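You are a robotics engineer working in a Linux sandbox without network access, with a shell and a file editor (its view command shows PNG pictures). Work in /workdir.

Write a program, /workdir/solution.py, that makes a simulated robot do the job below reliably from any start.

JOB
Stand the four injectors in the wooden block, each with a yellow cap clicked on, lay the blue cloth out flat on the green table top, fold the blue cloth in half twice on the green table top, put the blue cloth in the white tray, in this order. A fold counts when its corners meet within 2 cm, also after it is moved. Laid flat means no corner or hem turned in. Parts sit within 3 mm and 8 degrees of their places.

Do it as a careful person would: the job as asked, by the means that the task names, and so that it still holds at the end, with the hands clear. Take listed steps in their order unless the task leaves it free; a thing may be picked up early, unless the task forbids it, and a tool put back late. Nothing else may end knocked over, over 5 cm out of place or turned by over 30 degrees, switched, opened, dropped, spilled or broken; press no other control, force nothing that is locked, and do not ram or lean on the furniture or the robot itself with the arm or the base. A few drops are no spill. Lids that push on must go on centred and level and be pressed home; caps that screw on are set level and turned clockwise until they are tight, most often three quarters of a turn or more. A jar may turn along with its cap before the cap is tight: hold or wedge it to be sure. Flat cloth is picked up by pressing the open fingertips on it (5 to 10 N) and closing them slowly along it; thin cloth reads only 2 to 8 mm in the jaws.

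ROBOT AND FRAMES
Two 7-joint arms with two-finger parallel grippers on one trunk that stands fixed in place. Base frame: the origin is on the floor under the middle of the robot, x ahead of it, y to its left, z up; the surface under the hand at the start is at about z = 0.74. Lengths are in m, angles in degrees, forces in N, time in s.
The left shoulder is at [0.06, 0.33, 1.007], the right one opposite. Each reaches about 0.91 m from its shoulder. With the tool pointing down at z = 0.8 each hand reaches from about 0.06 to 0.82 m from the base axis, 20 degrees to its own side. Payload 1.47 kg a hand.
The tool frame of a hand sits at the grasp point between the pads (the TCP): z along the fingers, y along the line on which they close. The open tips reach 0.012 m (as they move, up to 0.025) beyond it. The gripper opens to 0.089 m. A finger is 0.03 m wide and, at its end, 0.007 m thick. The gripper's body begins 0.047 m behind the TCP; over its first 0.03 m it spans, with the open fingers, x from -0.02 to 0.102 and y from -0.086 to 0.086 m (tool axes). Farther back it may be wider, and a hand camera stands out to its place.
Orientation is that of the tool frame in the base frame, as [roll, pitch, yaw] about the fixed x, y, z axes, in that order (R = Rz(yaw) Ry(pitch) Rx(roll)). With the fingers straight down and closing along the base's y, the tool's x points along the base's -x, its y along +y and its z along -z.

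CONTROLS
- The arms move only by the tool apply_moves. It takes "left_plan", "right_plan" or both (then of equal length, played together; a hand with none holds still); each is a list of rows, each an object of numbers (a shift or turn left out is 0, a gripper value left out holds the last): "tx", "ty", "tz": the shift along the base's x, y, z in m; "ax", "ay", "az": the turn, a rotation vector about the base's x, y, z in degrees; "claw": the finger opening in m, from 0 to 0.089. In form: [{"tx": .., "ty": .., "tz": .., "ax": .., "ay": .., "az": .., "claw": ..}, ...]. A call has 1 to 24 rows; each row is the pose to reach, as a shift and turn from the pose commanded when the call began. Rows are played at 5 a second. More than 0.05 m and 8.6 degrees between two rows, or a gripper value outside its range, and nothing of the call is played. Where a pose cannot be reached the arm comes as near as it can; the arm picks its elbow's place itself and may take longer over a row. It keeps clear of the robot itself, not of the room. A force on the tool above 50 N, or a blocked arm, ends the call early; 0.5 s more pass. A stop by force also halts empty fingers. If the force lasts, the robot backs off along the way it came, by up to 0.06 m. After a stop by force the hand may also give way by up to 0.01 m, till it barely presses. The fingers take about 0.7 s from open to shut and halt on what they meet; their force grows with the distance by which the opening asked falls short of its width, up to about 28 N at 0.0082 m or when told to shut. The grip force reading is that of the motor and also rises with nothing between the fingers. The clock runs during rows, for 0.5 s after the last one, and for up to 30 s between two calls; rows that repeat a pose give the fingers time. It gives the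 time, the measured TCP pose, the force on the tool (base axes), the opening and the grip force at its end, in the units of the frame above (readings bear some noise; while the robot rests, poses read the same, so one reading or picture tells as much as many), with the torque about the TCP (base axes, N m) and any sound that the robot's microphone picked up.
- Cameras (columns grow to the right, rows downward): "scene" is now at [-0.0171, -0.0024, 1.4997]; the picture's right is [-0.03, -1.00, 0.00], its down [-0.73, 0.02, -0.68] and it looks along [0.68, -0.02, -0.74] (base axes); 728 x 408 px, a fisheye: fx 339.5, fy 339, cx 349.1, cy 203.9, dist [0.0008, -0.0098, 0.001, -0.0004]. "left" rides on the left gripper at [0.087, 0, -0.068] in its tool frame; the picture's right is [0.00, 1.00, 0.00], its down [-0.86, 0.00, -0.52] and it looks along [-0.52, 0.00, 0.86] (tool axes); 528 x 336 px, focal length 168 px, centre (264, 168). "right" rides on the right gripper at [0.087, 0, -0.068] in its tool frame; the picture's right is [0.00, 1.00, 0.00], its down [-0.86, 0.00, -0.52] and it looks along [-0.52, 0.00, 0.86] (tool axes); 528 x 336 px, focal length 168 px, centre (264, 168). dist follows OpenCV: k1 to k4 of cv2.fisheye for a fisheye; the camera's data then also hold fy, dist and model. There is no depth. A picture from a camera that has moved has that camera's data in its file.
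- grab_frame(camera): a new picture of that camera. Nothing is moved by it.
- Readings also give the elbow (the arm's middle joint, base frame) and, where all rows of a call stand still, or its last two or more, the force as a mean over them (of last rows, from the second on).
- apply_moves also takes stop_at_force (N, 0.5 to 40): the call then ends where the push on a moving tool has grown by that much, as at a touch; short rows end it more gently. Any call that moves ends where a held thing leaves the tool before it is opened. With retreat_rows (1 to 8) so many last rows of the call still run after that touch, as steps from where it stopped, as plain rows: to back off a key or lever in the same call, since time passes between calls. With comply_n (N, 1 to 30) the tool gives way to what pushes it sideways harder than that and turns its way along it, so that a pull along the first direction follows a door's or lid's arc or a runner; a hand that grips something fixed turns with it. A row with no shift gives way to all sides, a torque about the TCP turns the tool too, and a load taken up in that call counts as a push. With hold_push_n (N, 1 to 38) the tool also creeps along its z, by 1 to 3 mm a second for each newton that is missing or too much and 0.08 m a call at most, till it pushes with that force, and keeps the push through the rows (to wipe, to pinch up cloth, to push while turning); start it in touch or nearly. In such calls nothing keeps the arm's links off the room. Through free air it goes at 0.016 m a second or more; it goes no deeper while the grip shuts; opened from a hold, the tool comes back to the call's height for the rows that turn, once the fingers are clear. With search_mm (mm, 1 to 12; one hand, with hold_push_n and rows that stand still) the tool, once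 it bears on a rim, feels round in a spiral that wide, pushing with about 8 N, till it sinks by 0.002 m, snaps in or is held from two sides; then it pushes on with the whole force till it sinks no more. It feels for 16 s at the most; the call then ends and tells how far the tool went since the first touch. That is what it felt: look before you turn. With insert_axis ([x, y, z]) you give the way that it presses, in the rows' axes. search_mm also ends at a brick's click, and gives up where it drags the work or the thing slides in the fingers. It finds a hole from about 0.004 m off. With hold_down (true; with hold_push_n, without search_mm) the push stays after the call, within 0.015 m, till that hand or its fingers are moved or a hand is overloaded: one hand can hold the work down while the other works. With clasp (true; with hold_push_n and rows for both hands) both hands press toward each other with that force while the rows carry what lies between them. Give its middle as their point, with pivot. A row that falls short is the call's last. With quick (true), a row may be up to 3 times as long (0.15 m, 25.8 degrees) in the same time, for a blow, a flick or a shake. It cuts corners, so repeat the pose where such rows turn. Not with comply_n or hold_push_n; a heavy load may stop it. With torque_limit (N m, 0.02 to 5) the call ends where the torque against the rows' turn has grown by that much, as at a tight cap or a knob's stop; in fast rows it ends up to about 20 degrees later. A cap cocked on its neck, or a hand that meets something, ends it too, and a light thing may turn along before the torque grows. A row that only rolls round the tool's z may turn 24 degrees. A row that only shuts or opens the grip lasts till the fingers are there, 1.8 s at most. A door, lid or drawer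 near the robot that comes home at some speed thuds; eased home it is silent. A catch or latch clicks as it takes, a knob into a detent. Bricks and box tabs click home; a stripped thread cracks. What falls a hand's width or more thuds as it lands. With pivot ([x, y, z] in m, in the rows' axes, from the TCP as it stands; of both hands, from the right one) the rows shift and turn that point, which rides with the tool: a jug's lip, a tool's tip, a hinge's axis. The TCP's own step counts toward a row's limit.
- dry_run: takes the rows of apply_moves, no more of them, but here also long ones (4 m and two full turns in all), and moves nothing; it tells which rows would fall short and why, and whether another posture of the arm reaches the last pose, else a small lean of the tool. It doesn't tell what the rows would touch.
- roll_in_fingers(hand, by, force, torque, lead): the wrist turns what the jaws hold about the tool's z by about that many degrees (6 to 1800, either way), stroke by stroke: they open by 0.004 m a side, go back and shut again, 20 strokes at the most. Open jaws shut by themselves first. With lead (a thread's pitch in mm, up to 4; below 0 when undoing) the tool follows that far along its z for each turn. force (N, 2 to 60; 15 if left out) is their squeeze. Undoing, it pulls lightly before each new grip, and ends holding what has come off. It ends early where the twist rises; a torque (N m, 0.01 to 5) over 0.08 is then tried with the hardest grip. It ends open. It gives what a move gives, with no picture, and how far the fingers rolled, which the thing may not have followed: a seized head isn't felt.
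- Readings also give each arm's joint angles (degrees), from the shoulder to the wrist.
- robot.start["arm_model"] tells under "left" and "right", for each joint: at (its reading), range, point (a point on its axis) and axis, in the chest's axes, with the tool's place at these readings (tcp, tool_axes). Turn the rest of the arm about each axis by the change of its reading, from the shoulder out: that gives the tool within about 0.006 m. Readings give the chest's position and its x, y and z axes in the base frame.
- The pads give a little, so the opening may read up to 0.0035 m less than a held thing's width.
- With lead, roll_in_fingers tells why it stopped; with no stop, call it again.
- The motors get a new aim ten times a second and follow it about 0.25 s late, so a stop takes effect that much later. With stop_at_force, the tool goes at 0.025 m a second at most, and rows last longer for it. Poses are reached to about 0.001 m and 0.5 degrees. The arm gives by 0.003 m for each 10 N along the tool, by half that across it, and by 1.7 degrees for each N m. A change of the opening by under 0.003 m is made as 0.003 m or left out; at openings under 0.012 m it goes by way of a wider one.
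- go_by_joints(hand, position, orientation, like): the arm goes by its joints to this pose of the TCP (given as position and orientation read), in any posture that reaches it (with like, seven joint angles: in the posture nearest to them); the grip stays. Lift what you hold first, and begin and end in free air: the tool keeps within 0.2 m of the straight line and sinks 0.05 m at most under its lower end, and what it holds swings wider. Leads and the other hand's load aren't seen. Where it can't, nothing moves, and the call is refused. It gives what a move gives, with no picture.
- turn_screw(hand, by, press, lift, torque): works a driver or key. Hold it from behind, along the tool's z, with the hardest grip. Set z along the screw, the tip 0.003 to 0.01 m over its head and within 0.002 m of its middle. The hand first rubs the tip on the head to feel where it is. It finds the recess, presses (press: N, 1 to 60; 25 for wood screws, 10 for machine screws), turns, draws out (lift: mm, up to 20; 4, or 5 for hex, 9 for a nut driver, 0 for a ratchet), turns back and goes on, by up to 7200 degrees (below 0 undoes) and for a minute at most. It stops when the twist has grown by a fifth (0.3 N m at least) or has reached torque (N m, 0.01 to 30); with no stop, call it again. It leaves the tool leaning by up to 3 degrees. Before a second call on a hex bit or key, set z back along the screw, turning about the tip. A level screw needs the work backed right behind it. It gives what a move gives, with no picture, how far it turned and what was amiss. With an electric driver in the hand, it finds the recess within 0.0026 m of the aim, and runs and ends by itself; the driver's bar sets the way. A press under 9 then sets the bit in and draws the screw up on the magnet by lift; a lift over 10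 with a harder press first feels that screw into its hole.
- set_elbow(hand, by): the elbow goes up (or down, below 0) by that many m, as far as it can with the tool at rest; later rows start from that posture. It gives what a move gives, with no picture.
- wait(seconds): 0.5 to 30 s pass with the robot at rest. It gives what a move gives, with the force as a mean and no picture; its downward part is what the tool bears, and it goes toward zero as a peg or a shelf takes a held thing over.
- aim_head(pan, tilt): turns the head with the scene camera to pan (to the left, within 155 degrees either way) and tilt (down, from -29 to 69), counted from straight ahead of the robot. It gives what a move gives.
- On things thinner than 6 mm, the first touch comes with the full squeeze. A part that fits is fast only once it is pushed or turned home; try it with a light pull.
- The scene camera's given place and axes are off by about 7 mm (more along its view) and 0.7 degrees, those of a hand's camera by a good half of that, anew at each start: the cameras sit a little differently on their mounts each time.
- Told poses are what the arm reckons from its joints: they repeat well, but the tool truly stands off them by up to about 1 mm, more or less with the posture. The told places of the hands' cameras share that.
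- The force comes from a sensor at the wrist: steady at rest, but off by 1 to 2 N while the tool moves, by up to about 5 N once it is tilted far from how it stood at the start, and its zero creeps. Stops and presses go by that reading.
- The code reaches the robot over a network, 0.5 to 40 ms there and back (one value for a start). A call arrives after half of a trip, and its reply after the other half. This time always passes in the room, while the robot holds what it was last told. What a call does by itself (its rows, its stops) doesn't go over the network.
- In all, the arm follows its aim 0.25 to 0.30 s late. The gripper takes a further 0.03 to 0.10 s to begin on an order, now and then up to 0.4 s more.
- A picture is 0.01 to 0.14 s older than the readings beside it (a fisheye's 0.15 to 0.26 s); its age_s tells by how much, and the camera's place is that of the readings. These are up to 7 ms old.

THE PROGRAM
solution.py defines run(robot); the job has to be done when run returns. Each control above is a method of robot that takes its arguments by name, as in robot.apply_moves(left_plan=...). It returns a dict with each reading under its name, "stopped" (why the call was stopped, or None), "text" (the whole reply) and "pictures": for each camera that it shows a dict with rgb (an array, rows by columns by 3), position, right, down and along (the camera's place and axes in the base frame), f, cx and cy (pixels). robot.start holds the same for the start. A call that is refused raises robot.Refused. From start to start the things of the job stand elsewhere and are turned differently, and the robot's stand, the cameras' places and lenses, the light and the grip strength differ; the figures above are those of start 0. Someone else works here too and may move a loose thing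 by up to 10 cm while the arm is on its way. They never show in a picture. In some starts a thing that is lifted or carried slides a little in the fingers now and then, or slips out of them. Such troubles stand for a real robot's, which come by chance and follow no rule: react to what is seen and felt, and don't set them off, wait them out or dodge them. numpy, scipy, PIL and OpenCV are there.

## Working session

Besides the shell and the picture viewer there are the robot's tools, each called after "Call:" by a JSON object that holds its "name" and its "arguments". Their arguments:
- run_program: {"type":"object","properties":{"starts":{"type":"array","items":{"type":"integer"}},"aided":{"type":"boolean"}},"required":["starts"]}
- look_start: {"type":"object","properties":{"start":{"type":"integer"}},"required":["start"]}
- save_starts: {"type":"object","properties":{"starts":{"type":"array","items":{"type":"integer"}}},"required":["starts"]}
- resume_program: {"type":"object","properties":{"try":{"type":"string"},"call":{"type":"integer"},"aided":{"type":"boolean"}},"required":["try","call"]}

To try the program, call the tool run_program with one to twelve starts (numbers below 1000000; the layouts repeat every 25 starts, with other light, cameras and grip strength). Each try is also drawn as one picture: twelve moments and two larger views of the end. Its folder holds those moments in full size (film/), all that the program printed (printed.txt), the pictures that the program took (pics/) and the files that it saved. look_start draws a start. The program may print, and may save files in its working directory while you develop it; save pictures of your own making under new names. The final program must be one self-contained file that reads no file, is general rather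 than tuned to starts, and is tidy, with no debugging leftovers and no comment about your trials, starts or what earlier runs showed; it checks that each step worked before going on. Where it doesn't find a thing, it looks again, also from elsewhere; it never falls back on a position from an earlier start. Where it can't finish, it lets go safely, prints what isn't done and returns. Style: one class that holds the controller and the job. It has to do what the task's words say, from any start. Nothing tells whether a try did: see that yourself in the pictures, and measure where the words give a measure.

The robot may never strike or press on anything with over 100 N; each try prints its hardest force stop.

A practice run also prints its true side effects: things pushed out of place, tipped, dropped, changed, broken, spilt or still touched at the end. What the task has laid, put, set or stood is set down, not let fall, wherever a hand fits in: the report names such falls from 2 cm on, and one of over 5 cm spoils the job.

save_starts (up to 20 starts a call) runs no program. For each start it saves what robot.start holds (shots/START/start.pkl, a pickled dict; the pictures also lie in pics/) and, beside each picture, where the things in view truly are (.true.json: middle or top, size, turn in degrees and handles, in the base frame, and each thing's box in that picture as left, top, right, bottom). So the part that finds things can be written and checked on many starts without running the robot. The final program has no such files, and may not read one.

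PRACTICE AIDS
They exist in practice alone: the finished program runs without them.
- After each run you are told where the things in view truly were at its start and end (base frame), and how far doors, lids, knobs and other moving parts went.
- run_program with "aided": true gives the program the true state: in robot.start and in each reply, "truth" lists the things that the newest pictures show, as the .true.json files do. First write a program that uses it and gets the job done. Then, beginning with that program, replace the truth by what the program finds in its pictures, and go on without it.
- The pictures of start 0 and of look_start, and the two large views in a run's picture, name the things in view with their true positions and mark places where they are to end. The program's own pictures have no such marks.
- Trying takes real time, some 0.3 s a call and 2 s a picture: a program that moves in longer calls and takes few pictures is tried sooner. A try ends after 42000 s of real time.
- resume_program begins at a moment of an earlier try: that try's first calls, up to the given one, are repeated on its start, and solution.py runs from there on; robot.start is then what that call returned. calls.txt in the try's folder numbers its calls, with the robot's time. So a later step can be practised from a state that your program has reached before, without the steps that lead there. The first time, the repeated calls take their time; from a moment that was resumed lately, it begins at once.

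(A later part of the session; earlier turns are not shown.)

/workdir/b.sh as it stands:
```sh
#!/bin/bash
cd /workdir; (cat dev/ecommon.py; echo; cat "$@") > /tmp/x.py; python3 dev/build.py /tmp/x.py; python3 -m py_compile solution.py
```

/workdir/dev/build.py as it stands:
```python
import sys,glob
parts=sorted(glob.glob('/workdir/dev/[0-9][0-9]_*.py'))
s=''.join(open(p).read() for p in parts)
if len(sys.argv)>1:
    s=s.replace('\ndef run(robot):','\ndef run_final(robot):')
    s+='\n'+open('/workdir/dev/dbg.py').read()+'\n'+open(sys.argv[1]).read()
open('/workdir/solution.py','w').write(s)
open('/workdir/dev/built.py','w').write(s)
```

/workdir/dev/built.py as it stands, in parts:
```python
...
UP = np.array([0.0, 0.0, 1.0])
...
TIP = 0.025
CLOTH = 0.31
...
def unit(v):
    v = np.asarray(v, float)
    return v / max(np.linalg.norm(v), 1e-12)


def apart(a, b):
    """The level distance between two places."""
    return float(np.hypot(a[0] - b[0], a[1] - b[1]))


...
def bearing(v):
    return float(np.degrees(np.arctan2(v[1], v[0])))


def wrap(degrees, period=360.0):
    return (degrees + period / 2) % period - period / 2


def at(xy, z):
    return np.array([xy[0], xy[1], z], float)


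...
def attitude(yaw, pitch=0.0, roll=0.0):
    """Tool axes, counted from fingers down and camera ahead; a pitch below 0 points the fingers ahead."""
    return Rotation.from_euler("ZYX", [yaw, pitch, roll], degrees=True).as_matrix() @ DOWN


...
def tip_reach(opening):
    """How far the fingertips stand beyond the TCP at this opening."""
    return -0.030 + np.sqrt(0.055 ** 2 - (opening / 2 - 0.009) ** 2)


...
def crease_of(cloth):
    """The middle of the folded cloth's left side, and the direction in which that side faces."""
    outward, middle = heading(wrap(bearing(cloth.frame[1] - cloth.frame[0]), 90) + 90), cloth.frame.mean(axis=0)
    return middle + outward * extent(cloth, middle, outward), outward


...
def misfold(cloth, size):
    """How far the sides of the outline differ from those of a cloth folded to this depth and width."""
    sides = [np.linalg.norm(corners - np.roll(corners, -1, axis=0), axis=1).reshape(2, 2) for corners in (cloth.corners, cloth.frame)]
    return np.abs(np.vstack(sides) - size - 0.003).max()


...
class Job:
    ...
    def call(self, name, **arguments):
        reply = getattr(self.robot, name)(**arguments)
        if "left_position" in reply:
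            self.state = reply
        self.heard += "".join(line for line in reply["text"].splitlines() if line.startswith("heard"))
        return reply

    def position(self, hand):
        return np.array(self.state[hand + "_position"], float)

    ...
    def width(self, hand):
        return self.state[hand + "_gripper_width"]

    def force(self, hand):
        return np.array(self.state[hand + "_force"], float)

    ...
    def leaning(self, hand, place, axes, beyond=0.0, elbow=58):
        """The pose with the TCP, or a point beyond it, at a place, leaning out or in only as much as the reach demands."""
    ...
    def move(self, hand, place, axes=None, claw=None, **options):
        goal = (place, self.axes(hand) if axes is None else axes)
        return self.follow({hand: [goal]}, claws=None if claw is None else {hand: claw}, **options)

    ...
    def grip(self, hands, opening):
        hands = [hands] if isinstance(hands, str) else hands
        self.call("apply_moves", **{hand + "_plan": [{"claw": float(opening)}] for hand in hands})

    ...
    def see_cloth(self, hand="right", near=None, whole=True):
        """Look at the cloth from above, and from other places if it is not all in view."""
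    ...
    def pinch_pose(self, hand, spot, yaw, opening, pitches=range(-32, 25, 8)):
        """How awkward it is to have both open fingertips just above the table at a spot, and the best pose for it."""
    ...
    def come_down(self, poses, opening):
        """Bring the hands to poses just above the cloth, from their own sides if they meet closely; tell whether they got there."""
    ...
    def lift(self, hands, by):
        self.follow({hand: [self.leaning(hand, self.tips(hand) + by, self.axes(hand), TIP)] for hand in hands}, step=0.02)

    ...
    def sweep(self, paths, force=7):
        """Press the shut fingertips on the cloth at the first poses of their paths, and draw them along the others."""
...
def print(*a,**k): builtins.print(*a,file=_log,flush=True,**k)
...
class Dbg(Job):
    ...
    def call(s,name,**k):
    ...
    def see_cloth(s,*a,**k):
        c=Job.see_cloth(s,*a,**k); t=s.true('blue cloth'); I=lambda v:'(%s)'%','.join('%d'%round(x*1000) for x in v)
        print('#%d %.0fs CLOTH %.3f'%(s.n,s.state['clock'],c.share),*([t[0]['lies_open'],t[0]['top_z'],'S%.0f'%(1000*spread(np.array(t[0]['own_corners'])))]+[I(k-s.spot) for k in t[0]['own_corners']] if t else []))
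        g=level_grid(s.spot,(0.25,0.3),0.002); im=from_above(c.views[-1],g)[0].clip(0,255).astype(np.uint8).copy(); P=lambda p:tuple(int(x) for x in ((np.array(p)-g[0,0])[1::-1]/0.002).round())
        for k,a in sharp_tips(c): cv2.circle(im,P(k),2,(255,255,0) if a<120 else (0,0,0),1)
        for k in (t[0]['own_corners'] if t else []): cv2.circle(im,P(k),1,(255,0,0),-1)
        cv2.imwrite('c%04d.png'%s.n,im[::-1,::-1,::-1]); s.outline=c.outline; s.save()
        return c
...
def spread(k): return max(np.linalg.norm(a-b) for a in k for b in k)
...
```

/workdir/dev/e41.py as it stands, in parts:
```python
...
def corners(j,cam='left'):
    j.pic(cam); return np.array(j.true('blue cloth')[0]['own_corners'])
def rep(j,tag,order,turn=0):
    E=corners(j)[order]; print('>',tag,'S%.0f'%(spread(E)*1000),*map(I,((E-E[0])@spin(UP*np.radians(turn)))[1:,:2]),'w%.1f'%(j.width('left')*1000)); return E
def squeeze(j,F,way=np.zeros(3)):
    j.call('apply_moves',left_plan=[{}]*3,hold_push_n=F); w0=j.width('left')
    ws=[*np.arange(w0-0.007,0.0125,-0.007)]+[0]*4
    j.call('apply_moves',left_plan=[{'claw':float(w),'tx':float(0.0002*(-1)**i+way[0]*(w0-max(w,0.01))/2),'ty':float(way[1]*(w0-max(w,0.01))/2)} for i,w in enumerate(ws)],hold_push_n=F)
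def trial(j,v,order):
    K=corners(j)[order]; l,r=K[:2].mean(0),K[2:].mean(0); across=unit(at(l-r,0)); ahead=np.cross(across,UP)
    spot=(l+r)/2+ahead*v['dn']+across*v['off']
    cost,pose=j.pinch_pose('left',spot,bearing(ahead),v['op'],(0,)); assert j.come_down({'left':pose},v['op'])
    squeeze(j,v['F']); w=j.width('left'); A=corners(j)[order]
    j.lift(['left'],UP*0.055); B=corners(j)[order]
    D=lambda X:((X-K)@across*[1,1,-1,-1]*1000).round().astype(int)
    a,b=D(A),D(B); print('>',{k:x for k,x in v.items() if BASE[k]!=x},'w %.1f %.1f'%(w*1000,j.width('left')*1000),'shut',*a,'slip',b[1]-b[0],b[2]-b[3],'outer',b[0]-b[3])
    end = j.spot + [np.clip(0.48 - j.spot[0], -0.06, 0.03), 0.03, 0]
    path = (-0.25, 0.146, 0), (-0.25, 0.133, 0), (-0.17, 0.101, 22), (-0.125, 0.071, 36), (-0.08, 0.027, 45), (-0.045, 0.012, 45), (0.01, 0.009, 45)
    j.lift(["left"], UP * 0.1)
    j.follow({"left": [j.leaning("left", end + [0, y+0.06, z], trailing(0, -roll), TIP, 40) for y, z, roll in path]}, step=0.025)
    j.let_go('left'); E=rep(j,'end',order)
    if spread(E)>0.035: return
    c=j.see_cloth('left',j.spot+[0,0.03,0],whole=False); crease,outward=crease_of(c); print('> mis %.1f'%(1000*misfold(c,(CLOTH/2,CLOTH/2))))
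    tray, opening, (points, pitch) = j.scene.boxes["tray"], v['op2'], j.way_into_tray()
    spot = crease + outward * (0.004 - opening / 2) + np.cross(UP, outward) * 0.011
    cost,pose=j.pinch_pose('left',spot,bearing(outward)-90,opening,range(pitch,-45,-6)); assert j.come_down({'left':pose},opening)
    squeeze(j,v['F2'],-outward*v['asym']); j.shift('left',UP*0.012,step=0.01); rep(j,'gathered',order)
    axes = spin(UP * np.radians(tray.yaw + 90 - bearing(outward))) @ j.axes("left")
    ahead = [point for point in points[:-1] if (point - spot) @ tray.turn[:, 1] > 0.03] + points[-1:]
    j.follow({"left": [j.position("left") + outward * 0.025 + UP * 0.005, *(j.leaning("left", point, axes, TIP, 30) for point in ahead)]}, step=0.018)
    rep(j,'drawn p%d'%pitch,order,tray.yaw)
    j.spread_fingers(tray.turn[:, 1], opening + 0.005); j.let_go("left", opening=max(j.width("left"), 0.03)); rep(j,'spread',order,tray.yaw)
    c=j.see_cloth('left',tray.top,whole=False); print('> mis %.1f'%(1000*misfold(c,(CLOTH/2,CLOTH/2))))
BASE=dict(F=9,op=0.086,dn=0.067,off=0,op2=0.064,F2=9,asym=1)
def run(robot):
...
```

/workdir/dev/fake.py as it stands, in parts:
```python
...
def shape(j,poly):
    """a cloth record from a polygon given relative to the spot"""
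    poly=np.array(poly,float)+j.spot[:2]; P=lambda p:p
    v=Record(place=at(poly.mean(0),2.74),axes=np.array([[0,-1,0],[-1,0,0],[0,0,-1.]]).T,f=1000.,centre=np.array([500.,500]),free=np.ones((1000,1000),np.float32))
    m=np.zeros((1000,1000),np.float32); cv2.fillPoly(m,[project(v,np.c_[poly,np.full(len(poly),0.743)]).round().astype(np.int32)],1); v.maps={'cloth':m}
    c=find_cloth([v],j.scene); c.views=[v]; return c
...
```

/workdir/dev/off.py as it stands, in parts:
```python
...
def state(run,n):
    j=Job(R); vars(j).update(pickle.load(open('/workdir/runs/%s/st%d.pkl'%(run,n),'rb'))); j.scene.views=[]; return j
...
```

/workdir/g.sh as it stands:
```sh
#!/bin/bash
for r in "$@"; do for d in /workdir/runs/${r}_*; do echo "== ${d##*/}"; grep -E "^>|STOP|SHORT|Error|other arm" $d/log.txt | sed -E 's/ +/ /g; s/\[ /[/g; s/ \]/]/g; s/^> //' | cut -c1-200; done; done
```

Call:
{"name": "resume_program", "arguments": {"try": "041_start126", "call": 176, "aided": true}}

```text
start 126: the program ran to its end; ended at 409 s after 17 calls; force stops 0; side effects: none; picture: runs/087_start126/film.png
truly, at the start (base frame, m): tested injector middle [0.57, 0.344, 0.802], turned -90.0 degrees; tested injector middle [0.57, 0.298, 0.802], turned -90.0 degrees; tested injector middle [0.57, 0.252, 0.802], turned -90.0 degrees; tested injector middle [0.57, 0.206, 0.802], turned -90.0 degrees; yellow dust cap middle [0.528, 0.278, 0.759], turned -95.0 degrees; yellow dust cap middle [0.524, 0.373, 0.759], turned 161.0 degrees; yellow dust cap middle [0.529, 0.33, 0.759], turned 143.0 degrees; yellow dust cap middle [0.407, 0.355, 0.759], turned 63.0 degrees; blue cloth middle [0.413, -0.366, 0.757], its own corners [[0.519, -0.292, 0.741], [0.479,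 -0.402, 0.741], [0.343, -0.378, 0.741], [0.331, -0.284, 0.741]], 29% lying open; green table top top [0.67, 0.09, 0.74], turned -90.0 degrees; cloth tray top [0.74, 0.275, 0.744], turned -90.0 degrees; carrying block middle [0.472, 0.275, 0.777], turned -90.0 degrees; injector board middle [0.48, 0.275, 0.77], turned -90.0 degrees; red peg middle [0.685, -0.255, 0.746], turned -4.0 degrees; yellow peg middle [0.685, -0.305, 0.746], turned 5.0 degrees
truly, at the end (base frame, m): blue cloth middle [0.487, 0.003, 0.746], its own corners [[0.419, -0.08, 0.741], [0.419, -0.079, 0.745], [0.401, -0.043, 0.741], [0.411, -0.06, 0.741]], 25% lying open; green table top top [0.67, 0.09, 0.74], turned -90.0 degrees; carrying block middle [0.472, 0.275, 0.777], turned -90.0 degrees; injector board middle [0.48, 0.275, 0.77], turned -90.0 degrees; white tray middle [0.74, 0.275, 0.751], turned -90.0 degrees; red peg middle [0.685, -0.255, 0.746], turned -4.0 degrees
```

Call:
{"name": "resume_program", "arguments": {"try": "041_start126", "call": 176, "aided": true}}

```text
start 126: the program ran to its end; ended at 461 s after 47 calls; force stops 0; side effects: none; picture: runs/088_start126/film.png
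truly, at the start (base frame, m): tested injector middle [0.57, 0.344, 0.802], turned -90.0 degrees; tested injector middle [0.57, 0.298, 0.802], turned -90.0 degrees; tested injector middle [0.57, 0.252, 0.802], turned -90.0 degrees; tested injector middle [0.57, 0.206, 0.802], turned -90.0 degrees; yellow dust cap middle [0.528, 0.278, 0.759], turned -95.0 degrees; yellow dust cap middle [0.524, 0.373, 0.759], turned 161.0 degrees; yellow dust cap middle [0.529, 0.33, 0.759], turned 143.0 degrees; yellow dust cap middle [0.407, 0.355, 0.759], turned 63.0 degrees; blue cloth middle [0.413, -0.366, 0.757], its own corners [[0.519, -0.292, 0.741], [0.479, -0.402, 0.741], [0.343, -0.378, 0.741], [0.331, -0.284, 0.741]], 29% lying open; green table top top [0.67, 0.09, 0.74], turned -90.0 degrees; cloth tray top [0.74, 0.275, 0.744], turned -90.0 degrees; carrying block middle [0.472, 0.275, 0.777], turned -90.0 degrees; injector board middle [0.48, 0.275, 0.77], turned -90.0 degrees; red peg middle [0.685, -0.255, 0.746], turned -4.0 degrees; yellow peg middle [0.685, -0.305, 0.746], turned 5.0 degrees
truly, at the end (base frame, m): tested injector middle [0.57, 0.344, 0.802], turned -90.0 degrees; tested injector middle [0.57, 0.298, 0.802], turned -90.0 degrees; tested injector middle [0.57, 0.252, 0.802], turned -90.0 degrees; tested injector middle [0.57, 0.206, 0.802], turned -90.0 degrees; yellow dust cap middle [0.524, 0.373, 0.759], turned 161.0 degrees; yellow dust cap middle [0.407, 0.355, 0.759], turned 63.0 degrees; blue cloth middle [0.722, 0.26, 0.751], its own corners [[0.645, 0.192, 0.75], [0.65, 0.204, 0.754], [0.639, 0.186, 0.745], [0.654, 0.186, 0.747]], 24% lying open; green table top top [0.67, 0.09, 0.74], turned -90.0 degrees; cloth tray top [0.74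, 0.275, 0.744], turned -90.0 degrees; white tray middle [0.74, 0.275, 0.751], turned -90.0 degrees; carrying block middle [0.472, 0.275, 0.777], turned -90.0 degrees; injector board middle [0.48, 0.275, 0.77], turned -90.0 degrees; folded orange t-shirt middle [0.793, 0.541, 0.769], turned -89.0 degrees
```

Call:
{"name": "resume_program", "arguments": {"try": "070_start183", "call": 275, "aided": true}}

```text
start 183: the program ran to its end; ended at 681 s after 46 calls; force stops 0; side effects: none; picture: runs/089_start183/film.png
truly, at the start (base frame, m): tested injector middle [0.498, 0.36, 0.765], turned 11.0 degrees; tested injector middle [0.67, 0.348, 0.802], turned -90.0 degrees; tested injector middle [0.67, 0.302, 0.802], turned -90.0 degrees; tested injector middle [0.67, 0.256, 0.802], turned -90.0 degrees; yellow dust cap middle [0.45, 0.322, 0.759], turned -179.0 degrees; yellow dust cap middle [0.485, 0.238, 0.759], turned 19.0 degrees; yellow dust cap middle [0.436, 0.252, 0.747], turned -178.0 degrees; blue cloth middle [0.559, -0.36, 0.761], its own corners [[0.61, -0.28, 0.741], [0.6, -0.404, 0.741], [0.508, -0.378, 0.741], [0.596, -0.277, 0.748]], 20% lying open; green table top top [0.77, 0.14, 0.74], turned -90.0 degrees; cloth tray top [0.84, 0.325, 0.744], turned -90.0 degrees; orange t-shirt middle [0.563, 0.605, 0.783], its own corners (two of the hem, then the upper outer ends) [[0.444, 0.605, 0.749], [0.602, 0.621, 0.745], [0.464, 0.49, 0.756], [0.485, 0.686, 0.749]], the middle of its top edge [0.691, 0.534, 0.746], 14% lying open; laundry tray middle [0.57, 0.597, 0.762], turned -90.0 degrees; red peg middle [0.785, -0.205, 0.746], turned -4.0 degrees
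truly, at the end (base frame, m): tested injector middle [0.498, 0.36, 0.765], turned 11.0 degrees; tested injector middle [0.67, 0.348, 0.802], turned -90.0 degrees; tested injector middle [0.67, 0.302, 0.802], turned -90.0 degrees; tested injector middle [0.67, 0.256, 0.802], turned -90.0 degrees; yellow dust cap middle [0.623, 0.33, 0.759], turned 81.0 degrees; yellow dust cap middle [0.45, 0.322, 0.759], turned -179.0 degrees; yellow dust cap middle [0.485, 0.238, 0.759], turned 19.0 degrees; yellow dust cap middle [0.436, 0.252, 0.747], turned -178.0 degrees; blue cloth middle [0.828, 0.321, 0.751], its own corners [[0.75, 0.256, 0.746], [0.749, 0.253, 0.75], [0.747, 0.253, 0.755], [0.756, 0.253, 0.745]], 24% lying open; green table top top [0.77, 0.14, 0.74], turned -90.0 degrees; cloth tray top [0.84, 0.325, 0.744], turned -90.0 degrees; carrying block middle [0.572, 0.325, 0.777], turned -90.0 degrees; injector board middle [0.58, 0.325, 0.77], turned -90.0 degrees; white tray middle [0.84, 0.325, 0.751], turned -90.0 degrees; orange t-shirt middle [0.563, 0.605, 0.783], its own corners (two of the hem, then the upper outer ends) [[0.444, 0.605, 0.749], [0.602, 0.621, 0.745], [0.464, 0.49, 0.756], [0.485, 0.686, 0.749]], the middle of its top edge [0.691, 0.534, 0.746], 14% lying open; laundry tray middle [0.57, 0.597, 0.762], turned -90.0 degrees
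```

Call:
{"name": "resume_program", "arguments": {"try": "070_start183", "call": 275, "aided": true}}

```text
start 183: the program ran to its end; ended at 634 s after 18 calls; force stops 0; side effects: none; picture: runs/090_start183/film.png
truly, at the start (base frame, m): tested injector middle [0.498, 0.36, 0.765], turned 11.0 degrees; tested injector middle [0.67, 0.348, 0.802], turned -90.0 degrees; tested injector middle [0.67, 0.302, 0.802], turned -90.0 degrees; tested injector middle [0.67, 0.256, 0.802], turned -90.0 degrees; yellow dust cap middle [0.45, 0.322, 0.759], turned -179.0 degrees; yellow dust cap middle [0.485, 0.238, 0.759], turned 19.0 degrees; yellow dust cap middle [0.436, 0.252, 0.747], turned -178.0 degrees; blue cloth middle [0.559, -0.36, 0.761], its own corners [[0.61, -0.28, 0.741], [0.6, -0.404, 0.741], [0.508, -0.378, 0.741], [0.596, -0.277, 0.748]], 20% lying open; green table top top [0.77, 0.14, 0.74], turned -90.0 degrees; cloth tray top [0.84, 0.325, 0.744], turned -90.0 degrees; orange t-shirt middle [0.563, 0.605, 0.783], its own corners (two of the hem, then the upper outer ends) [[0.444, 0.605, 0.749], [0.602, 0.621, 0.745], [0.464, 0.49, 0.756], [0.485, 0.686, 0.749]], the middle of its top edge [0.691, 0.534, 0.746], 14% lying open; laundry tray middle [0.57, 0.597, 0.762], turned -90.0 degrees; red peg middle [0.785, -0.205, 0.746], turned -4.0 degrees
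truly, at the end (base frame, m): tested injector middle [0.498, 0.36, 0.765], turned 11.0 degrees; yellow dust cap middle [0.485, 0.238, 0.759], turned 19.0 degrees; yellow dust cap middle [0.436, 0.252, 0.747], turned -178.0 degrees; blue cloth middle [0.539, 0.023, 0.746], its own corners [[0.466, -0.069, 0.741], [0.463, -0.039, 0.744], [0.458, -0.032, 0.748], [0.498, -0.066, 0.742]], 28% lying open; green table top top [0.77, 0.14, 0.74], turned -90.0 degrees; cloth tray top [0.84, 0.325, 0.744], turned -90.0 degrees; carrying block middle [0.572, 0.325, 0.777], turned -90.0 degrees; injector board middle [0.58, 0.325, 0.77], turned -90.0 degrees; white tray middle [0.84, 0.325, 0.751], turned -90.0 degrees
```

```bash
cd /workdir; ./g.sh 087 088 089 090
```

```text
== 087_start126
{'off': 0.002} w 7.2 6.9 shut -45 -45 -32 -33 slip -1 0 outer -14
end S41 (10,-17) (18,-37) (18,-36) w29.7
== 088_start126
{'off': -0.002, 'asym': 0} w 3.9 3.9 shut -37 -37 -32 -33 slip -1 0 outer -1
end S16 (13,-9) (3,-6) (5,-6) w30.0
mis 15.9
gathered S15 (13,-8) (3,-6) (7,-5) w12.3
drawn p0 S22 (16,1) (6,7) (12,17) w12.0
spread S23 (15,0) (6,6) (11,18) w67.5
mis 21.6
== 089_start183
{'off': 0.002, 'asym': 0} w 6.4 4.0 shut -40 -39 -31 -31 slip 1 -1 outer -2
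end S15 (-6,-2) (-6,-11) (-8,-9) w30.0
mis 9.5
gathered S13 (-6,-1) (-5,-5) (-8,-3) w7.5
drawn p-12 S13 (-6,2) (-7,0) (-8,-1) w7.2
spread S13 (-6,3) (-7,0) (-9,0) w68.8
mis 27.2
== 090_start183
{'off': -0.002} w 8.8 4.8 shut -37 -34 -37 -37 slip 13 0 outer 17
end S53 (-32,-3) (-35,27) (-40,34) w30.4
```

```bash
cd /workdir; python3 - <<'EOF'
s=open('dev/e41.py').read()
a=s.index('def squeeze'); b=s.index('BASE=')
new='''def trial(j,v,order):
    K=corners(j)[order]; l,r=K[:2].mean(0),K[2:].mean(0); across=unit(at(l-r,0)); ahead=np.cross(across,UP)
    spot=(l+r)/2+ahead*v['dn']+across*v['off']
    cost,pose=j.pinch_pose('left',spot,bearing(ahead),v['op'],(0,)); assert j.come_down({'left':pose},v['op'])
    D=lambda X:((X-K)@across*[1,1,-1,-1]*1000).round().astype(int)
    print('>',{k:x for k,x in v.items() if BASE[k]!=x})
    for to in (0.06,0.04,0.026,0.015,0):
        j.call('apply_moves',left_plan=[{}]*2,hold_push_n=v['F'],hold_down=True); w0=j.width('left')
        ws=[*np.arange(w0-0.007,max(to+0.003,0.0125),-0.007)]+[to]*3
        j.call('apply_moves',left_plan=[{'claw':float(w),'tx':float(0.0002*(-1)**i)} for i,w in enumerate(ws)],hold_push_n=v['F'],hold_down=True)
        print('> w%.1f'%(j.width('left')*1000),*D(corners(j)[order]),'F',j.force('left').round(1),'T %.3f'%j.state['left_torque'][0],'y %.1f'%((j.position('left')-spot)@across*1000),'z %.1f'%((j.position('left')[2]-tip_reach(j.width('left'))-.74)*1000))
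    for h in (0.012,0.02,0.025):
        j.lift(['left'],UP*h); print('> up w%.1f'%(j.width('left')*1000),*D(corners(j)[order]))
'''
open('dev/e42.py','w').write(s[:a]+new+s[b:])
EOF
echo "{91:[dict(off=-0.002)],92:[dict(off=0.002)]}" > q.txt; ./b.sh dev/e42.py
```

```text
(no output)
```

Call:
{"name": "resume_program", "arguments": {"try": "070_start183", "call": 275, "aided": true}}

```text
start 183: the program ran to its end; ended at 633 s after 28 calls; force stops 0; side effects: wiper is still touched; picture: runs/091_start183/film.png
truly, at the start (base frame, m): tested injector middle [0.498, 0.36, 0.765], turned 11.0 degrees; tested injector middle [0.67, 0.348, 0.802], turned -90.0 degrees; tested injector middle [0.67, 0.302, 0.802], turned -90.0 degrees; tested injector middle [0.67, 0.256, 0.802], turned -90.0 degrees; yellow dust cap middle [0.45, 0.322, 0.759], turned -179.0 degrees; yellow dust cap middle [0.485, 0.238, 0.759], turned 19.0 degrees; yellow dust cap middle [0.436, 0.252, 0.747], turned -178.0 degrees; blue cloth middle [0.559, -0.36, 0.761], its own corners [[0.61, -0.28, 0.741], [0.6, -0.404, 0.741], [0.508, -0.378, 0.741], [0.596, -0.277, 0.748]], 20% lying open; green table top top [0.77, 0.14, 0.74], turned -90.0 degrees; cloth tray top [0.84, 0.325, 0.744], turned -90.0 degrees; orange t-shirt middle [0.563, 0.605, 0.783], its own corners (two of the hem, then the upper outer ends) [[0.444, 0.605, 0.749], [0.602, 0.621, 0.745], [0.464, 0.49, 0.756], [0.485, 0.686, 0.749]], the middle of its top edge [0.691, 0.534, 0.746], 14% lying open; laundry tray middle [0.57, 0.597, 0.762], turned -90.0 degrees; red peg middle [0.785, -0.205, 0.746], turned -4.0 degrees
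truly, at the end (base frame, m): tested injector middle [0.498, 0.36, 0.765], turned 11.0 degrees; tested injector middle [0.67, 0.348, 0.802], turned -90.0 degrees; tested injector middle [0.67, 0.302, 0.802], turned -90.0 degrees; tested injector middle [0.67, 0.256, 0.802], turned -90.0 degrees; yellow dust cap middle [0.485, 0.238, 0.759], turned 19.0 degrees; yellow dust cap middle [0.436, 0.252, 0.747], turned -178.0 degrees; blue cloth middle [0.539, -0.018, 0.764], its own corners [[0.474, 0.093, 0.741], [0.455, -0.11, 0.742], [0.454, -0.108, 0.746], [0.477, 0.079, 0.743]], 33% lying open; green table top top [0.77, 0.14, 0.74], turned -90.0 degrees; yellow peg middle [0.785, -0.255, 0.746], turned 5.0 degrees; carrying block middle [0.572, 0.325, 0.777], turned -90.0 degrees; injector board middle [0.58, 0.325, 0.77], turned -90.0 degrees; peg tin middle [0.895, -0.225, 0.755], turned 0.0 degrees
```

Call:
{"name": "resume_program", "arguments": {"try": "041_start126", "call": 176, "aided": true}}

```text
start 126: the program ran to its end; ended at 410 s after 27 calls; force stops 0; side effects: wiper is still touched; picture: runs/092_start126/film.png
truly, at the start (base frame, m): tested injector middle [0.57, 0.344, 0.802], turned -90.0 degrees; tested injector middle [0.57, 0.298, 0.802], turned -90.0 degrees; tested injector middle [0.57, 0.252, 0.802], turned -90.0 degrees; tested injector middle [0.57, 0.206, 0.802], turned -90.0 degrees; yellow dust cap middle [0.528, 0.278, 0.759], turned -95.0 degrees; yellow dust cap middle [0.524, 0.373, 0.759], turned 161.0 degrees; yellow dust cap middle [0.529, 0.33, 0.759], turned 143.0 degrees; yellow dust cap middle [0.407, 0.355, 0.759], turned 63.0 degrees; blue cloth middle [0.413, -0.366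, 0.757], its own corners [[0.519, -0.292, 0.741], [0.479, -0.402, 0.741], [0.343, -0.378, 0.741], [0.331, -0.284, 0.741]], 29% lying open; green table top top [0.67, 0.09, 0.74], turned -90.0 degrees; cloth tray top [0.74, 0.275, 0.744], turned -90.0 degrees; carrying block middle [0.472, 0.275, 0.777], turned -90.0 degrees; injector board middle [0.48, 0.275, 0.77], turned -90.0 degrees; red peg middle [0.685, -0.255, 0.746], turned -4.0 degrees; yellow peg middle [0.685, -0.305, 0.746], turned 5.0 degrees
truly, at the end (base frame, m): tested injector middle [0.57, 0.344, 0.802], turned -90.0 degrees; tested injector middle [0.57, 0.298, 0.802], turned -90.0 degrees; tested injector middle [0.57, 0.252, 0.802], turned -90.0 degrees; tested injector middle [0.57, 0.206, 0.802], turned -90.0 degrees; blue cloth middle [0.465, -0.052, 0.766], its own corners [[0.39, -0.151, 0.741], [0.388, -0.149, 0.745], [0.396, 0.043, 0.752], [0.396, 0.043, 0.745]], 31% lying open; green table top top [0.67, 0.09, 0.74], turned -90.0 degrees; red peg middle [0.685, -0.255, 0.746], turned -4.0 degrees; carrying block middle [0.472, 0.275, 0.777], turned -90.0 degrees; injector board middle [0.48, 0.275, 0.77], turned -90.0 degrees; yellow peg middle [0.685, -0.305, 0.746], turned 5.0 degrees; peg tin middle [0.795, -0.275, 0.755], turned 0.0 degrees; white tray middle [0.74, 0.275, 0.751], turned -90.0 degrees
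```

```bash
cd /workdir; ./g.sh 091 092; python3 - <<'EOF'
import glob,cv2,numpy as np
rows=[]
for r in ('091','092'):
    fs=sorted(glob.glob('/workdir/runs/%s_*/pics/*_left.png'%r))[-8:-1]
    rows.append(np.hstack([cv2.resize(cv2.imread(f)[130:300,194:334],None,fx=1.5,fy=1.5,interpolation=cv2.INTER_CUBIC) for f in fs]))
i=np.vstack(rows); cv2.imwrite('/workdir/pics/m.png',np.clip(i*(230/np.percentile(i,97)),0,255).astype(np.uint8))
EOF
```

```text
== 091_start183
{'off': -0.002}
w60.5 -16 -16 -11 -11 F [0.4 -0.1 10.] T 0.070 y -1.4 z 1.9
w38.4 -25 -25 -23 -23 F [0.7 1.1 9.1] T 0.140 y -0.6 z 2.1
w24.4 -32 -32 -30 -30 F [0.7 0.8 8.9] T 0.100 y -0.5 z 2.2
w16.4 -36 -35 -34 -34 F [0.4 0.5 9.6] T 0.050 y -1.6 z 2.1
w8.8 -35 -34 -36 -36 F [-0.8 -0.9 9.5] T -0.100 y -3.0 z 2.9
up w5.2 -37 -33 -43 -43
up w4.4 -45 -32 -53 -53
up w4.4 -58 -43 -70 -70
== 092_start126
{'off': 0.002}
w59.7 -16 -16 -11 -12 F [1.7 -0.2 9.6] T 0.040 y -2.0 z 2.3
w39.3 -26 -26 -21 -22 F [2.2 -0.1 8.1] T 0.120 y -1.5 z 2.5
w24.9 -33 -33 -28 -29 F [0.4 0.3 9.4] T 0.020 y -2.0 z 2.3
w15.6 -37 -37 -33 -34 F [0.8 1.1 8.7] T 0.020 y -1.5 z 2.3
w3.9 -44 -43 -34 -35 F [-0.1 0.6 9.2] T 0.020 y -1.3 z 3.1
up w3.9 -41 -40 -34 -35
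up w3.9 -47 -46 -42 -43
up w3.9 -64 -63 -57 -58
```

View /workdir/pics/m.png

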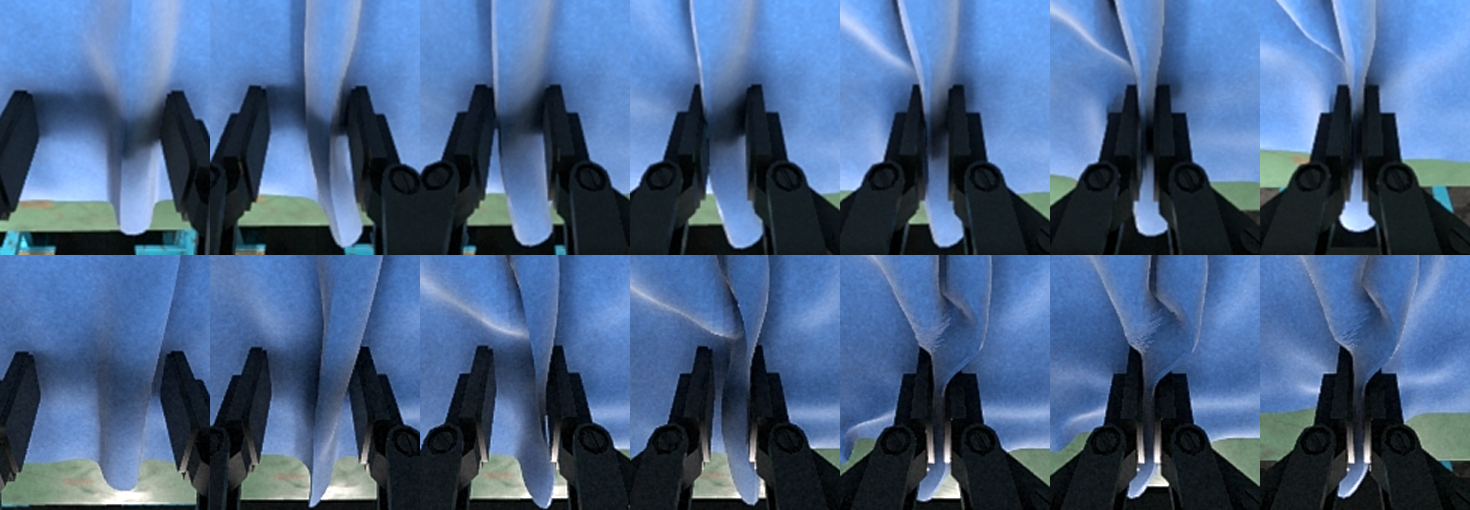

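```bash
cd /workdir; python3 - <<'EOF'
s=open('dev/e41.py').read()
s=s.replace("""    cost,pose=j.pinch_pose('left',spot,bearing(ahead),v['op'],(0,)); assert j.come_down({'left':pose},v['op'])
""","""    cost,pose=j.pinch_pose('left',spot,bearing(ahead),v['op0'],(0,)); assert j.come_down({'left':pose},v['op0'])
    j.call('apply_moves',left_plan=[{}]*3,hold_push_n=v['F'])
    j.call('apply_moves',left_plan=[{'claw':float(w),'tx':0.0002*(-1)**i} for i,w in enumerate([*np.linspace(v['op0'],v['to0'],5)[1:],v['to0']])],hold_push_n=v['F'])
    cost,pose=j.pinch_pose('left',spot,bearing(ahead),v['op'],(0,))
    j.move('left',pose[0]+UP*0.014,pose[1],step=0.01); j.grip('left',v['op']); j.move('left',*pose,step=0.01); P=corners(j)[order]
""").replace("'shut',*a,","'pre',*D(P),'shut',*a,").replace("BASE=dict(","BASE=dict(op0=0.04,to0=0.018,go=0,").replace("if spread(E)>0.035:","if spread(E)>0.035 or not v['go']:")
open('dev/e41.py','w').write(s)
EOF
echo "{93:[dict(off=-0.002)],94:[dict(off=0.004)],95:[dict(off=0.002)],96:[dict(off=-0.004)]}" > q.txt; ./b.sh dev/e41.py
```

```text
(no output)
```

Call:
{"name": "resume_program", "arguments": {"try": "070_start183", "call": 275, "aided": true}}

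```text
start 183: the program ran to its end; ended at 648 s after 24 calls; force stops 0; side effects: none; picture: runs/093_start183/film.png
truly, at the start (base frame, m): tested injector middle [0.498, 0.36, 0.765], turned 11.0 degrees; tested injector middle [0.67, 0.348, 0.802], turned -90.0 degrees; tested injector middle [0.67, 0.302, 0.802], turned -90.0 degrees; tested injector middle [0.67, 0.256, 0.802], turned -90.0 degrees; yellow dust cap middle [0.45, 0.322, 0.759], turned -179.0 degrees; yellow dust cap middle [0.485, 0.238, 0.759], turned 19.0 degrees; yellow dust cap middle [0.436, 0.252, 0.747], turned -178.0 degrees; blue cloth middle [0.559, -0.36, 0.761], its own corners [[0.61, -0.28, 0.741], [0.6, -0.404, 0.741], [0.508, -0.378, 0.741], [0.596, -0.277, 0.748]], 20% lying open; green table top top [0.77, 0.14, 0.74], turned -90.0 degrees; cloth tray top [0.84, 0.325, 0.744], turned -90.0 degrees; orange t-shirt middle [0.563, 0.605, 0.783], its own corners (two of the hem, then the upper outer ends) [[0.444, 0.605, 0.749], [0.602, 0.621, 0.745], [0.464, 0.49, 0.756], [0.485, 0.686, 0.749]], the middle of its top edge [0.691, 0.534, 0.746], 14% lying open; laundry tray middle [0.57, 0.597, 0.762], turned -90.0 degrees; red peg middle [0.785, -0.205, 0.746], turned -4.0 degrees
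truly, at the end (base frame, m): tested injector middle [0.498, 0.36, 0.765], turned 11.0 degrees; yellow dust cap middle [0.485, 0.238, 0.759], turned 19.0 degrees; yellow dust cap middle [0.436, 0.252, 0.747], turned -178.0 degrees; blue cloth middle [0.536, 0.034, 0.745], its own corners [[0.465, -0.048, 0.741], [0.467, -0.054, 0.744], [0.457, -0.03, 0.752], [0.464, -0.029, 0.742]], 27% lying open; green table top top [0.77, 0.14, 0.74], turned -90.0 degrees; cloth tray top [0.84, 0.325, 0.744], turned -90.0 degrees; carrying block middle [0.572, 0.325, 0.777], turned -90.0 degrees; injector board middle [0.58, 0.325, 0.77], turned -90.0 degrees; white tray middle [0.84, 0.325, 0.751], turned -90.0 degrees
```

Call:
{"name": "resume_program", "arguments": {"try": "070_start183", "call": 275, "aided": true}}

```text
start 183: the program ran to its end; ended at 643 s after 24 calls; force stops 0; side effects: none; picture: runs/094_start183/film.png
truly, at the start (base frame, m): tested injector middle [0.498, 0.36, 0.765], turned 11.0 degrees; tested injector middle [0.67, 0.348, 0.802], turned -90.0 degrees; tested injector middle [0.67, 0.302, 0.802], turned -90.0 degrees; tested injector middle [0.67, 0.256, 0.802], turned -90.0 degrees; yellow dust cap middle [0.45, 0.322, 0.759], turned -179.0 degrees; yellow dust cap middle [0.485, 0.238, 0.759], turned 19.0 degrees; yellow dust cap middle [0.436, 0.252, 0.747], turned -178.0 degrees; blue cloth middle [0.559, -0.36, 0.761], its own corners [[0.61, -0.28, 0.741], [0.6, -0.404, 0.741], [0.508, -0.378, 0.741], [0.596, -0.277, 0.748]], 20% lying open; green table top top [0.77, 0.14, 0.74], turned -90.0 degrees; cloth tray top [0.84, 0.325, 0.744], turned -90.0 degrees; orange t-shirt middle [0.563,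 0.605, 0.783], its own corners (two of the hem, then the upper outer ends) [[0.444, 0.605, 0.749], [0.602, 0.621, 0.745], [0.464, 0.49, 0.756], [0.485, 0.686, 0.749]], the middle of its top edge [0.691, 0.534, 0.746], 14% lying open; laundry tray middle [0.57, 0.597, 0.762], turned -90.0 degrees; red peg middle [0.785, -0.205, 0.746], turned -4.0 degrees
truly, at the end (base frame, m): tested injector middle [0.498, 0.36, 0.765], turned 11.0 degrees; yellow dust cap middle [0.485, 0.238, 0.759], turned 19.0 degrees; yellow dust cap middle [0.436, 0.252, 0.747], turned -178.0 degrees; blue cloth middle [0.537, 0.035, 0.745], its own corners [[0.466, -0.048, 0.741], [0.471, -0.055, 0.744], [0.462, -0.034, 0.753], [0.469, -0.028, 0.741]], 27% lying open; green table top top [0.77, 0.14, 0.74], turned -90.0 degrees; cloth tray top [0.84, 0.325, 0.744], turned -90.0 degrees; carrying block middle [0.572, 0.325, 0.777], turned -90.0 degrees; injector board middle [0.58, 0.325, 0.77], turned -90.0 degrees; white tray middle [0.84, 0.325, 0.751], turned -90.0 degrees
```

Call:
{"name": "resume_program", "arguments": {"try": "041_start126", "call": 176, "aided": true}}

```text
start 126: the program ran to its end; ended at 421 s after 23 calls; force stops 0; side effects: none; picture: runs/095_start126/film.png
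truly, at the start (base frame, m): tested injector middle [0.57, 0.344, 0.802], turned -90.0 degrees; tested injector middle [0.57, 0.298, 0.802], turned -90.0 degrees; tested injector middle [0.57, 0.252, 0.802], turned -90.0 degrees; tested injector middle [0.57, 0.206, 0.802], turned -90.0 degrees; yellow dust cap middle [0.528, 0.278, 0.759], turned -95.0 degrees; yellow dust cap middle [0.524, 0.373, 0.759], turned 161.0 degrees; yellow dust cap middle [0.529, 0.33, 0.759], turned 143.0 degrees; yellow dust cap middle [0.407, 0.355, 0.759], turned 63.0 degrees; blue cloth middle [0.413, -0.366, 0.757], its own corners [[0.519, -0.292, 0.741], [0.479, -0.402, 0.741], [0.343, -0.378, 0.741], [0.331, -0.284, 0.741]], 29% lying open; green table top top [0.67, 0.09, 0.74], turned -90.0 degrees; cloth tray top [0.74, 0.275, 0.744], turned -90.0 degrees; carrying block middle [0.472, 0.275, 0.777], turned -90.0 degrees; injector board middle [0.48, 0.275, 0.77], turned -90.0 degrees; red peg middle [0.685, -0.255, 0.746], turned -4.0 degrees; yellow peg middle [0.685, -0.305, 0.746], turned 5.0 degrees
truly, at the end (base frame, m): blue cloth middle [0.485, 0.011, 0.744], its own corners [[0.411, -0.065, 0.743], [0.41, -0.059, 0.749], [0.409, -0.06, 0.741], [0.411, -0.065, 0.741]], 27% lying open; green table top top [0.67, 0.09, 0.74], turned -90.0 degrees; carrying block middle [0.472, 0.275, 0.777], turned -90.0 degrees; injector board middle [0.48, 0.275, 0.77], turned -90.0 degrees; white tray middle [0.74, 0.275, 0.751], turned -90.0 degrees; red peg middle [0.685, -0.255, 0.746], turned -4.0 degrees
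```

```bash
cd /workdir; ./g.sh 093 094 095; cat > q.sh <<'EOF'
#!/bin/bash
python3 - "$@" <<'PY'
import glob,cv2,sys,numpy as np
rows=[]
for r in sys.argv[2:]:
    fs=eval("sorted(glob.glob('/workdir/runs/%s_*/pics/*_left.png'%r))["+sys.argv[1]+"]")
    i=np.hstack([cv2.imread(f)[40:300,134:394] for f in fs]); rows.append(np.clip(i*(230/np.percentile(i,97)),0,255).astype(np.uint8))
W=max(r.shape[1] for r in rows); cv2.imwrite('/workdir/pics/m.png',np.vstack([np.pad(r,((0,0),(0,W-r.shape[1]),(0,0))) for r in rows]))
PY
EOF
chmod +x q.sh; ./q.sh -4: 093 094 095
```

```text
== 093_start183
 #10 STOP apply_moves stopped in row 3 (left hand): the held thing left the tool; the commanded pose is now the measured one
{'off': -0.002} w 4.0 4.0 pre -9 -7 -3 -9 shut -50 -40 -32 -51 slip 13 19 outer -9
end S27 (1,-19) (3,-25) (-7,-1) w30.0
== 094_start183
 #10 STOP apply_moves stopped in row 3 (left hand): the held thing left the tool; the commanded pose is now the measured one
{'off': 0.004} w 3.2 3.2 pre -8 -5 -5 -10 shut -48 -37 -35 -52 slip 14 17 outer 5
end S27 (-3,-20) (2,-27) (-7,-6) w30.4
== 095_start126
{'off': 0.002} w 6.9 6.3 pre -10 -10 -11 -12 shut -50 -50 -48 -48 slip 0 1 outer 5
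end S10 (2,-5) (2,-5) (1,1) w30.0
```

View /workdir/pics/m.png

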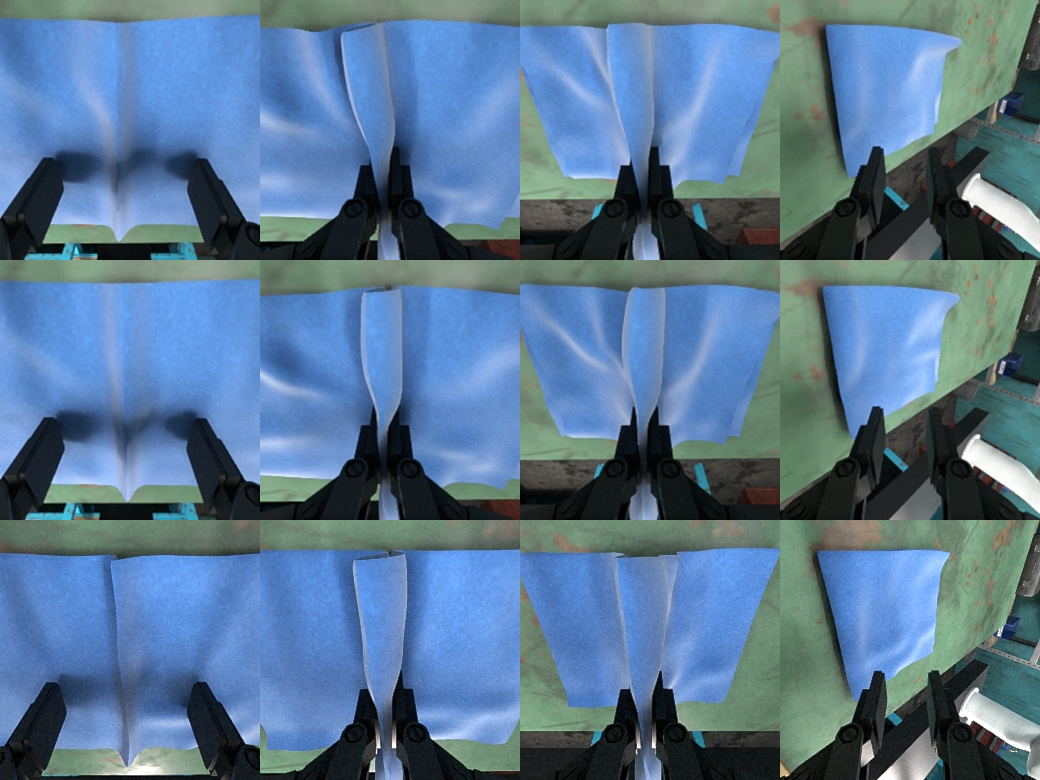

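```bash
cd /workdir; python3 - <<'EOF'
s=open('dev/e41.py').read()
s=s.replace("""    if spread(E)>0.035 or""","""    if v['jog']: jog(j,v,order)
    if spread(E)>0.035 or""").replace("BASE=dict(","BASE=dict(jog=0,")
s=s.replace("def trial(","""def jog(j,v,order,near=None,level=0.74):
    c=j.see_cloth('left',j.spot+[0,0.03,0] if near is None else near,whole=False); crease,outward=crease_of(c); ahead=np.cross(outward,UP); print('> mis %.1f'%(1000*misfold(c,(CLOTH/2,CLOTH/2))))
    C=c.frame[np.argmax(c.frame@(outward+ahead))]; K=c.frame[np.argmin(c.frame@(outward+ahead))]
    for way,other in ((outward,ahead),(ahead,outward)):
        base=C-other*0.14; start=base+way*((K-C)@way-0.016); end=base-way*(v['jog']+0.007)
        j.sweep({'left':[j.leaning('left',at(p,level+0.007),attitude(wrap(bearing(way)-90+10,180)-10),TIP) for p in (start,end)]},force=3)
        rep(j,'jog %.0f'%(1000*apart(start,end)-9),order)
    c=j.see_cloth('left',c.middle,whole=False); print('> mis %.1f'%(1000*misfold(c,(CLOTH/2,CLOTH/2))))
def trial(""")
open('dev/e41.py','w').write(s)
EOF
echo "{96:[dict(off=-0.002,jog=0.14)],97:[dict(off=0.002,F=18,jog=0.14)]}" > q.txt; ./b.sh dev/e41.py
```

```text
(no output)
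```

Call:
{"name": "resume_program", "arguments": {"try": "070_start183", "call": 275, "aided": true}}

```text
start 183: the program ran to its end; ended at 688 s after 50 calls; force stops 0; side effects: none; picture: runs/096_start183/film.png
truly, at the start (base frame, m): tested injector middle [0.498, 0.36, 0.765], turned 11.0 degrees; tested injector middle [0.67, 0.348, 0.802], turned -90.0 degrees; tested injector middle [0.67, 0.302, 0.802], turned -90.0 degrees; tested injector middle [0.67, 0.256, 0.802], turned -90.0 degrees; yellow dust cap middle [0.45, 0.322, 0.759], turned -179.0 degrees; yellow dust cap middle [0.485, 0.238, 0.759], turned 19.0 degrees; yellow dust cap middle [0.436, 0.252, 0.747], turned -178.0 degrees; blue cloth middle [0.559, -0.36, 0.761], its own corners [[0.61, -0.28, 0.741], [0.6, -0.404, 0.741], [0.508, -0.378, 0.741], [0.596, -0.277, 0.748]], 20% lying open; green table top top [0.77, 0.14, 0.74], turned -90.0 degrees; cloth tray top [0.84, 0.325, 0.744], turned -90.0 degrees; orange t-shirt middle [0.563, 0.605, 0.783], its own corners (two of the hem, then the upper outer ends) [[0.444, 0.605, 0.749], [0.602, 0.621, 0.745], [0.464, 0.49, 0.756], [0.485, 0.686, 0.749]], the middle of its top edge [0.691, 0.534, 0.746], 14% lying open; laundry tray middle [0.57, 0.597, 0.762], turned -90.0 degrees; red peg middle [0.785, -0.205, 0.746], turned -4.0 degrees
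truly, at the end (base frame, m): tested injector middle [0.498, 0.36, 0.765], turned 11.0 degrees; tested injector middle [0.67, 0.348, 0.802], turned -90.0 degrees; tested injector middle [0.67, 0.302, 0.802], turned -90.0 degrees; tested injector middle [0.67, 0.256, 0.802], turned -90.0 degrees; yellow dust cap middle [0.623, 0.33, 0.759], turned 81.0 degrees; yellow dust cap middle [0.45, 0.322, 0.759], turned -179.0 degrees; yellow dust cap middle [0.485, 0.238, 0.759], turned 19.0 degrees; yellow dust cap middle [0.436, 0.252, 0.747], turned -178.0 degrees; blue cloth middle [0.538, 0.043, 0.745], its own corners [[0.459, -0.029, 0.741], [0.459, -0.033, 0.742], [0.449, -0.007, 0.748], [0.464, -0.011, 0.741]], 27% lying open; green table top top [0.77, 0.14, 0.74], turned -90.0 degrees; red peg middle [0.785, -0.205, 0.746], turned -4.0 degrees; carrying block middle [0.572, 0.325, 0.777], turned -90.0 degrees; injector board middle [0.58, 0.325, 0.77], turned -90.0 degrees
```

Call:
{"name": "resume_program", "arguments": {"try": "070_start183", "call": 275, "aided": true}}

```text
start 183: the program ran to its end; ended at 728 s after 51 calls; force stops 0; side effects: none; picture: runs/097_start183/film.png
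truly, at the start (base frame, m): tested injector middle [0.498, 0.36, 0.765], turned 11.0 degrees; tested injector middle [0.67, 0.348, 0.802], turned -90.0 degrees; tested injector middle [0.67, 0.302, 0.802], turned -90.0 degrees; tested injector middle [0.67, 0.256, 0.802], turned -90.0 degrees; yellow dust cap middle [0.45, 0.322, 0.759], turned -179.0 degrees; yellow dust cap middle [0.485, 0.238, 0.759], turned 19.0 degrees; yellow dust cap middle [0.436, 0.252, 0.747], turned -178.0 degrees; blue cloth middle [0.559, -0.36, 0.761], its own corners [[0.61, -0.28, 0.741], [0.6, -0.404, 0.741], [0.508, -0.378, 0.741], [0.596, -0.277, 0.748]], 20% lying open; green table top top [0.77, 0.14, 0.74], turned -90.0 degrees; cloth tray top [0.84, 0.325, 0.744], turned -90.0 degrees; orange t-shirt middle [0.563, 0.605, 0.783], its own corners (two of the hem, then the upper outer ends) [[0.444, 0.605, 0.749], [0.602, 0.621, 0.745], [0.464, 0.49, 0.756], [0.485, 0.686, 0.749]], the middle of its top edge [0.691, 0.534, 0.746], 14% lying open; laundry tray middle [0.57, 0.597, 0.762], turned -90.0 degrees; red peg middle [0.785, -0.205, 0.746], turned -4.0 degrees
truly, at the end (base frame, m): tested injector middle [0.498, 0.36, 0.765], turned 11.0 degrees; tested injector middle [0.67, 0.348, 0.802], turned -90.0 degrees; tested injector middle [0.67, 0.302, 0.802], turned -90.0 degrees; tested injector middle [0.67, 0.256, 0.802], turned -90.0 degrees; yellow dust cap middle [0.623, 0.33, 0.759], turned 81.0 degrees; yellow dust cap middle [0.45, 0.322, 0.759], turned -179.0 degrees; yellow dust cap middle [0.485, 0.238, 0.759], turned 19.0 degrees; yellow dust cap middle [0.436, 0.252, 0.747], turned -178.0 degrees; blue cloth middle [0.551, 0.056, 0.744], its own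 corners [[0.484, -0.02, 0.743], [0.504, -0.036, 0.743], [0.491, -0.025, 0.747], [0.485, -0.019, 0.741]], 27% lying open; green table top top [0.77, 0.14, 0.74], turned -90.0 degrees; cloth tray top [0.84, 0.325, 0.744], turned -90.0 degrees; red peg middle [0.785, -0.205, 0.746], turned -4.0 degrees; carrying block middle [0.572, 0.325, 0.777], turned -90.0 degrees; injector board middle [0.58, 0.325, 0.77], turned -90.0 degrees; yellow peg middle [0.785, -0.255, 0.746], turned 5.0 degrees
```

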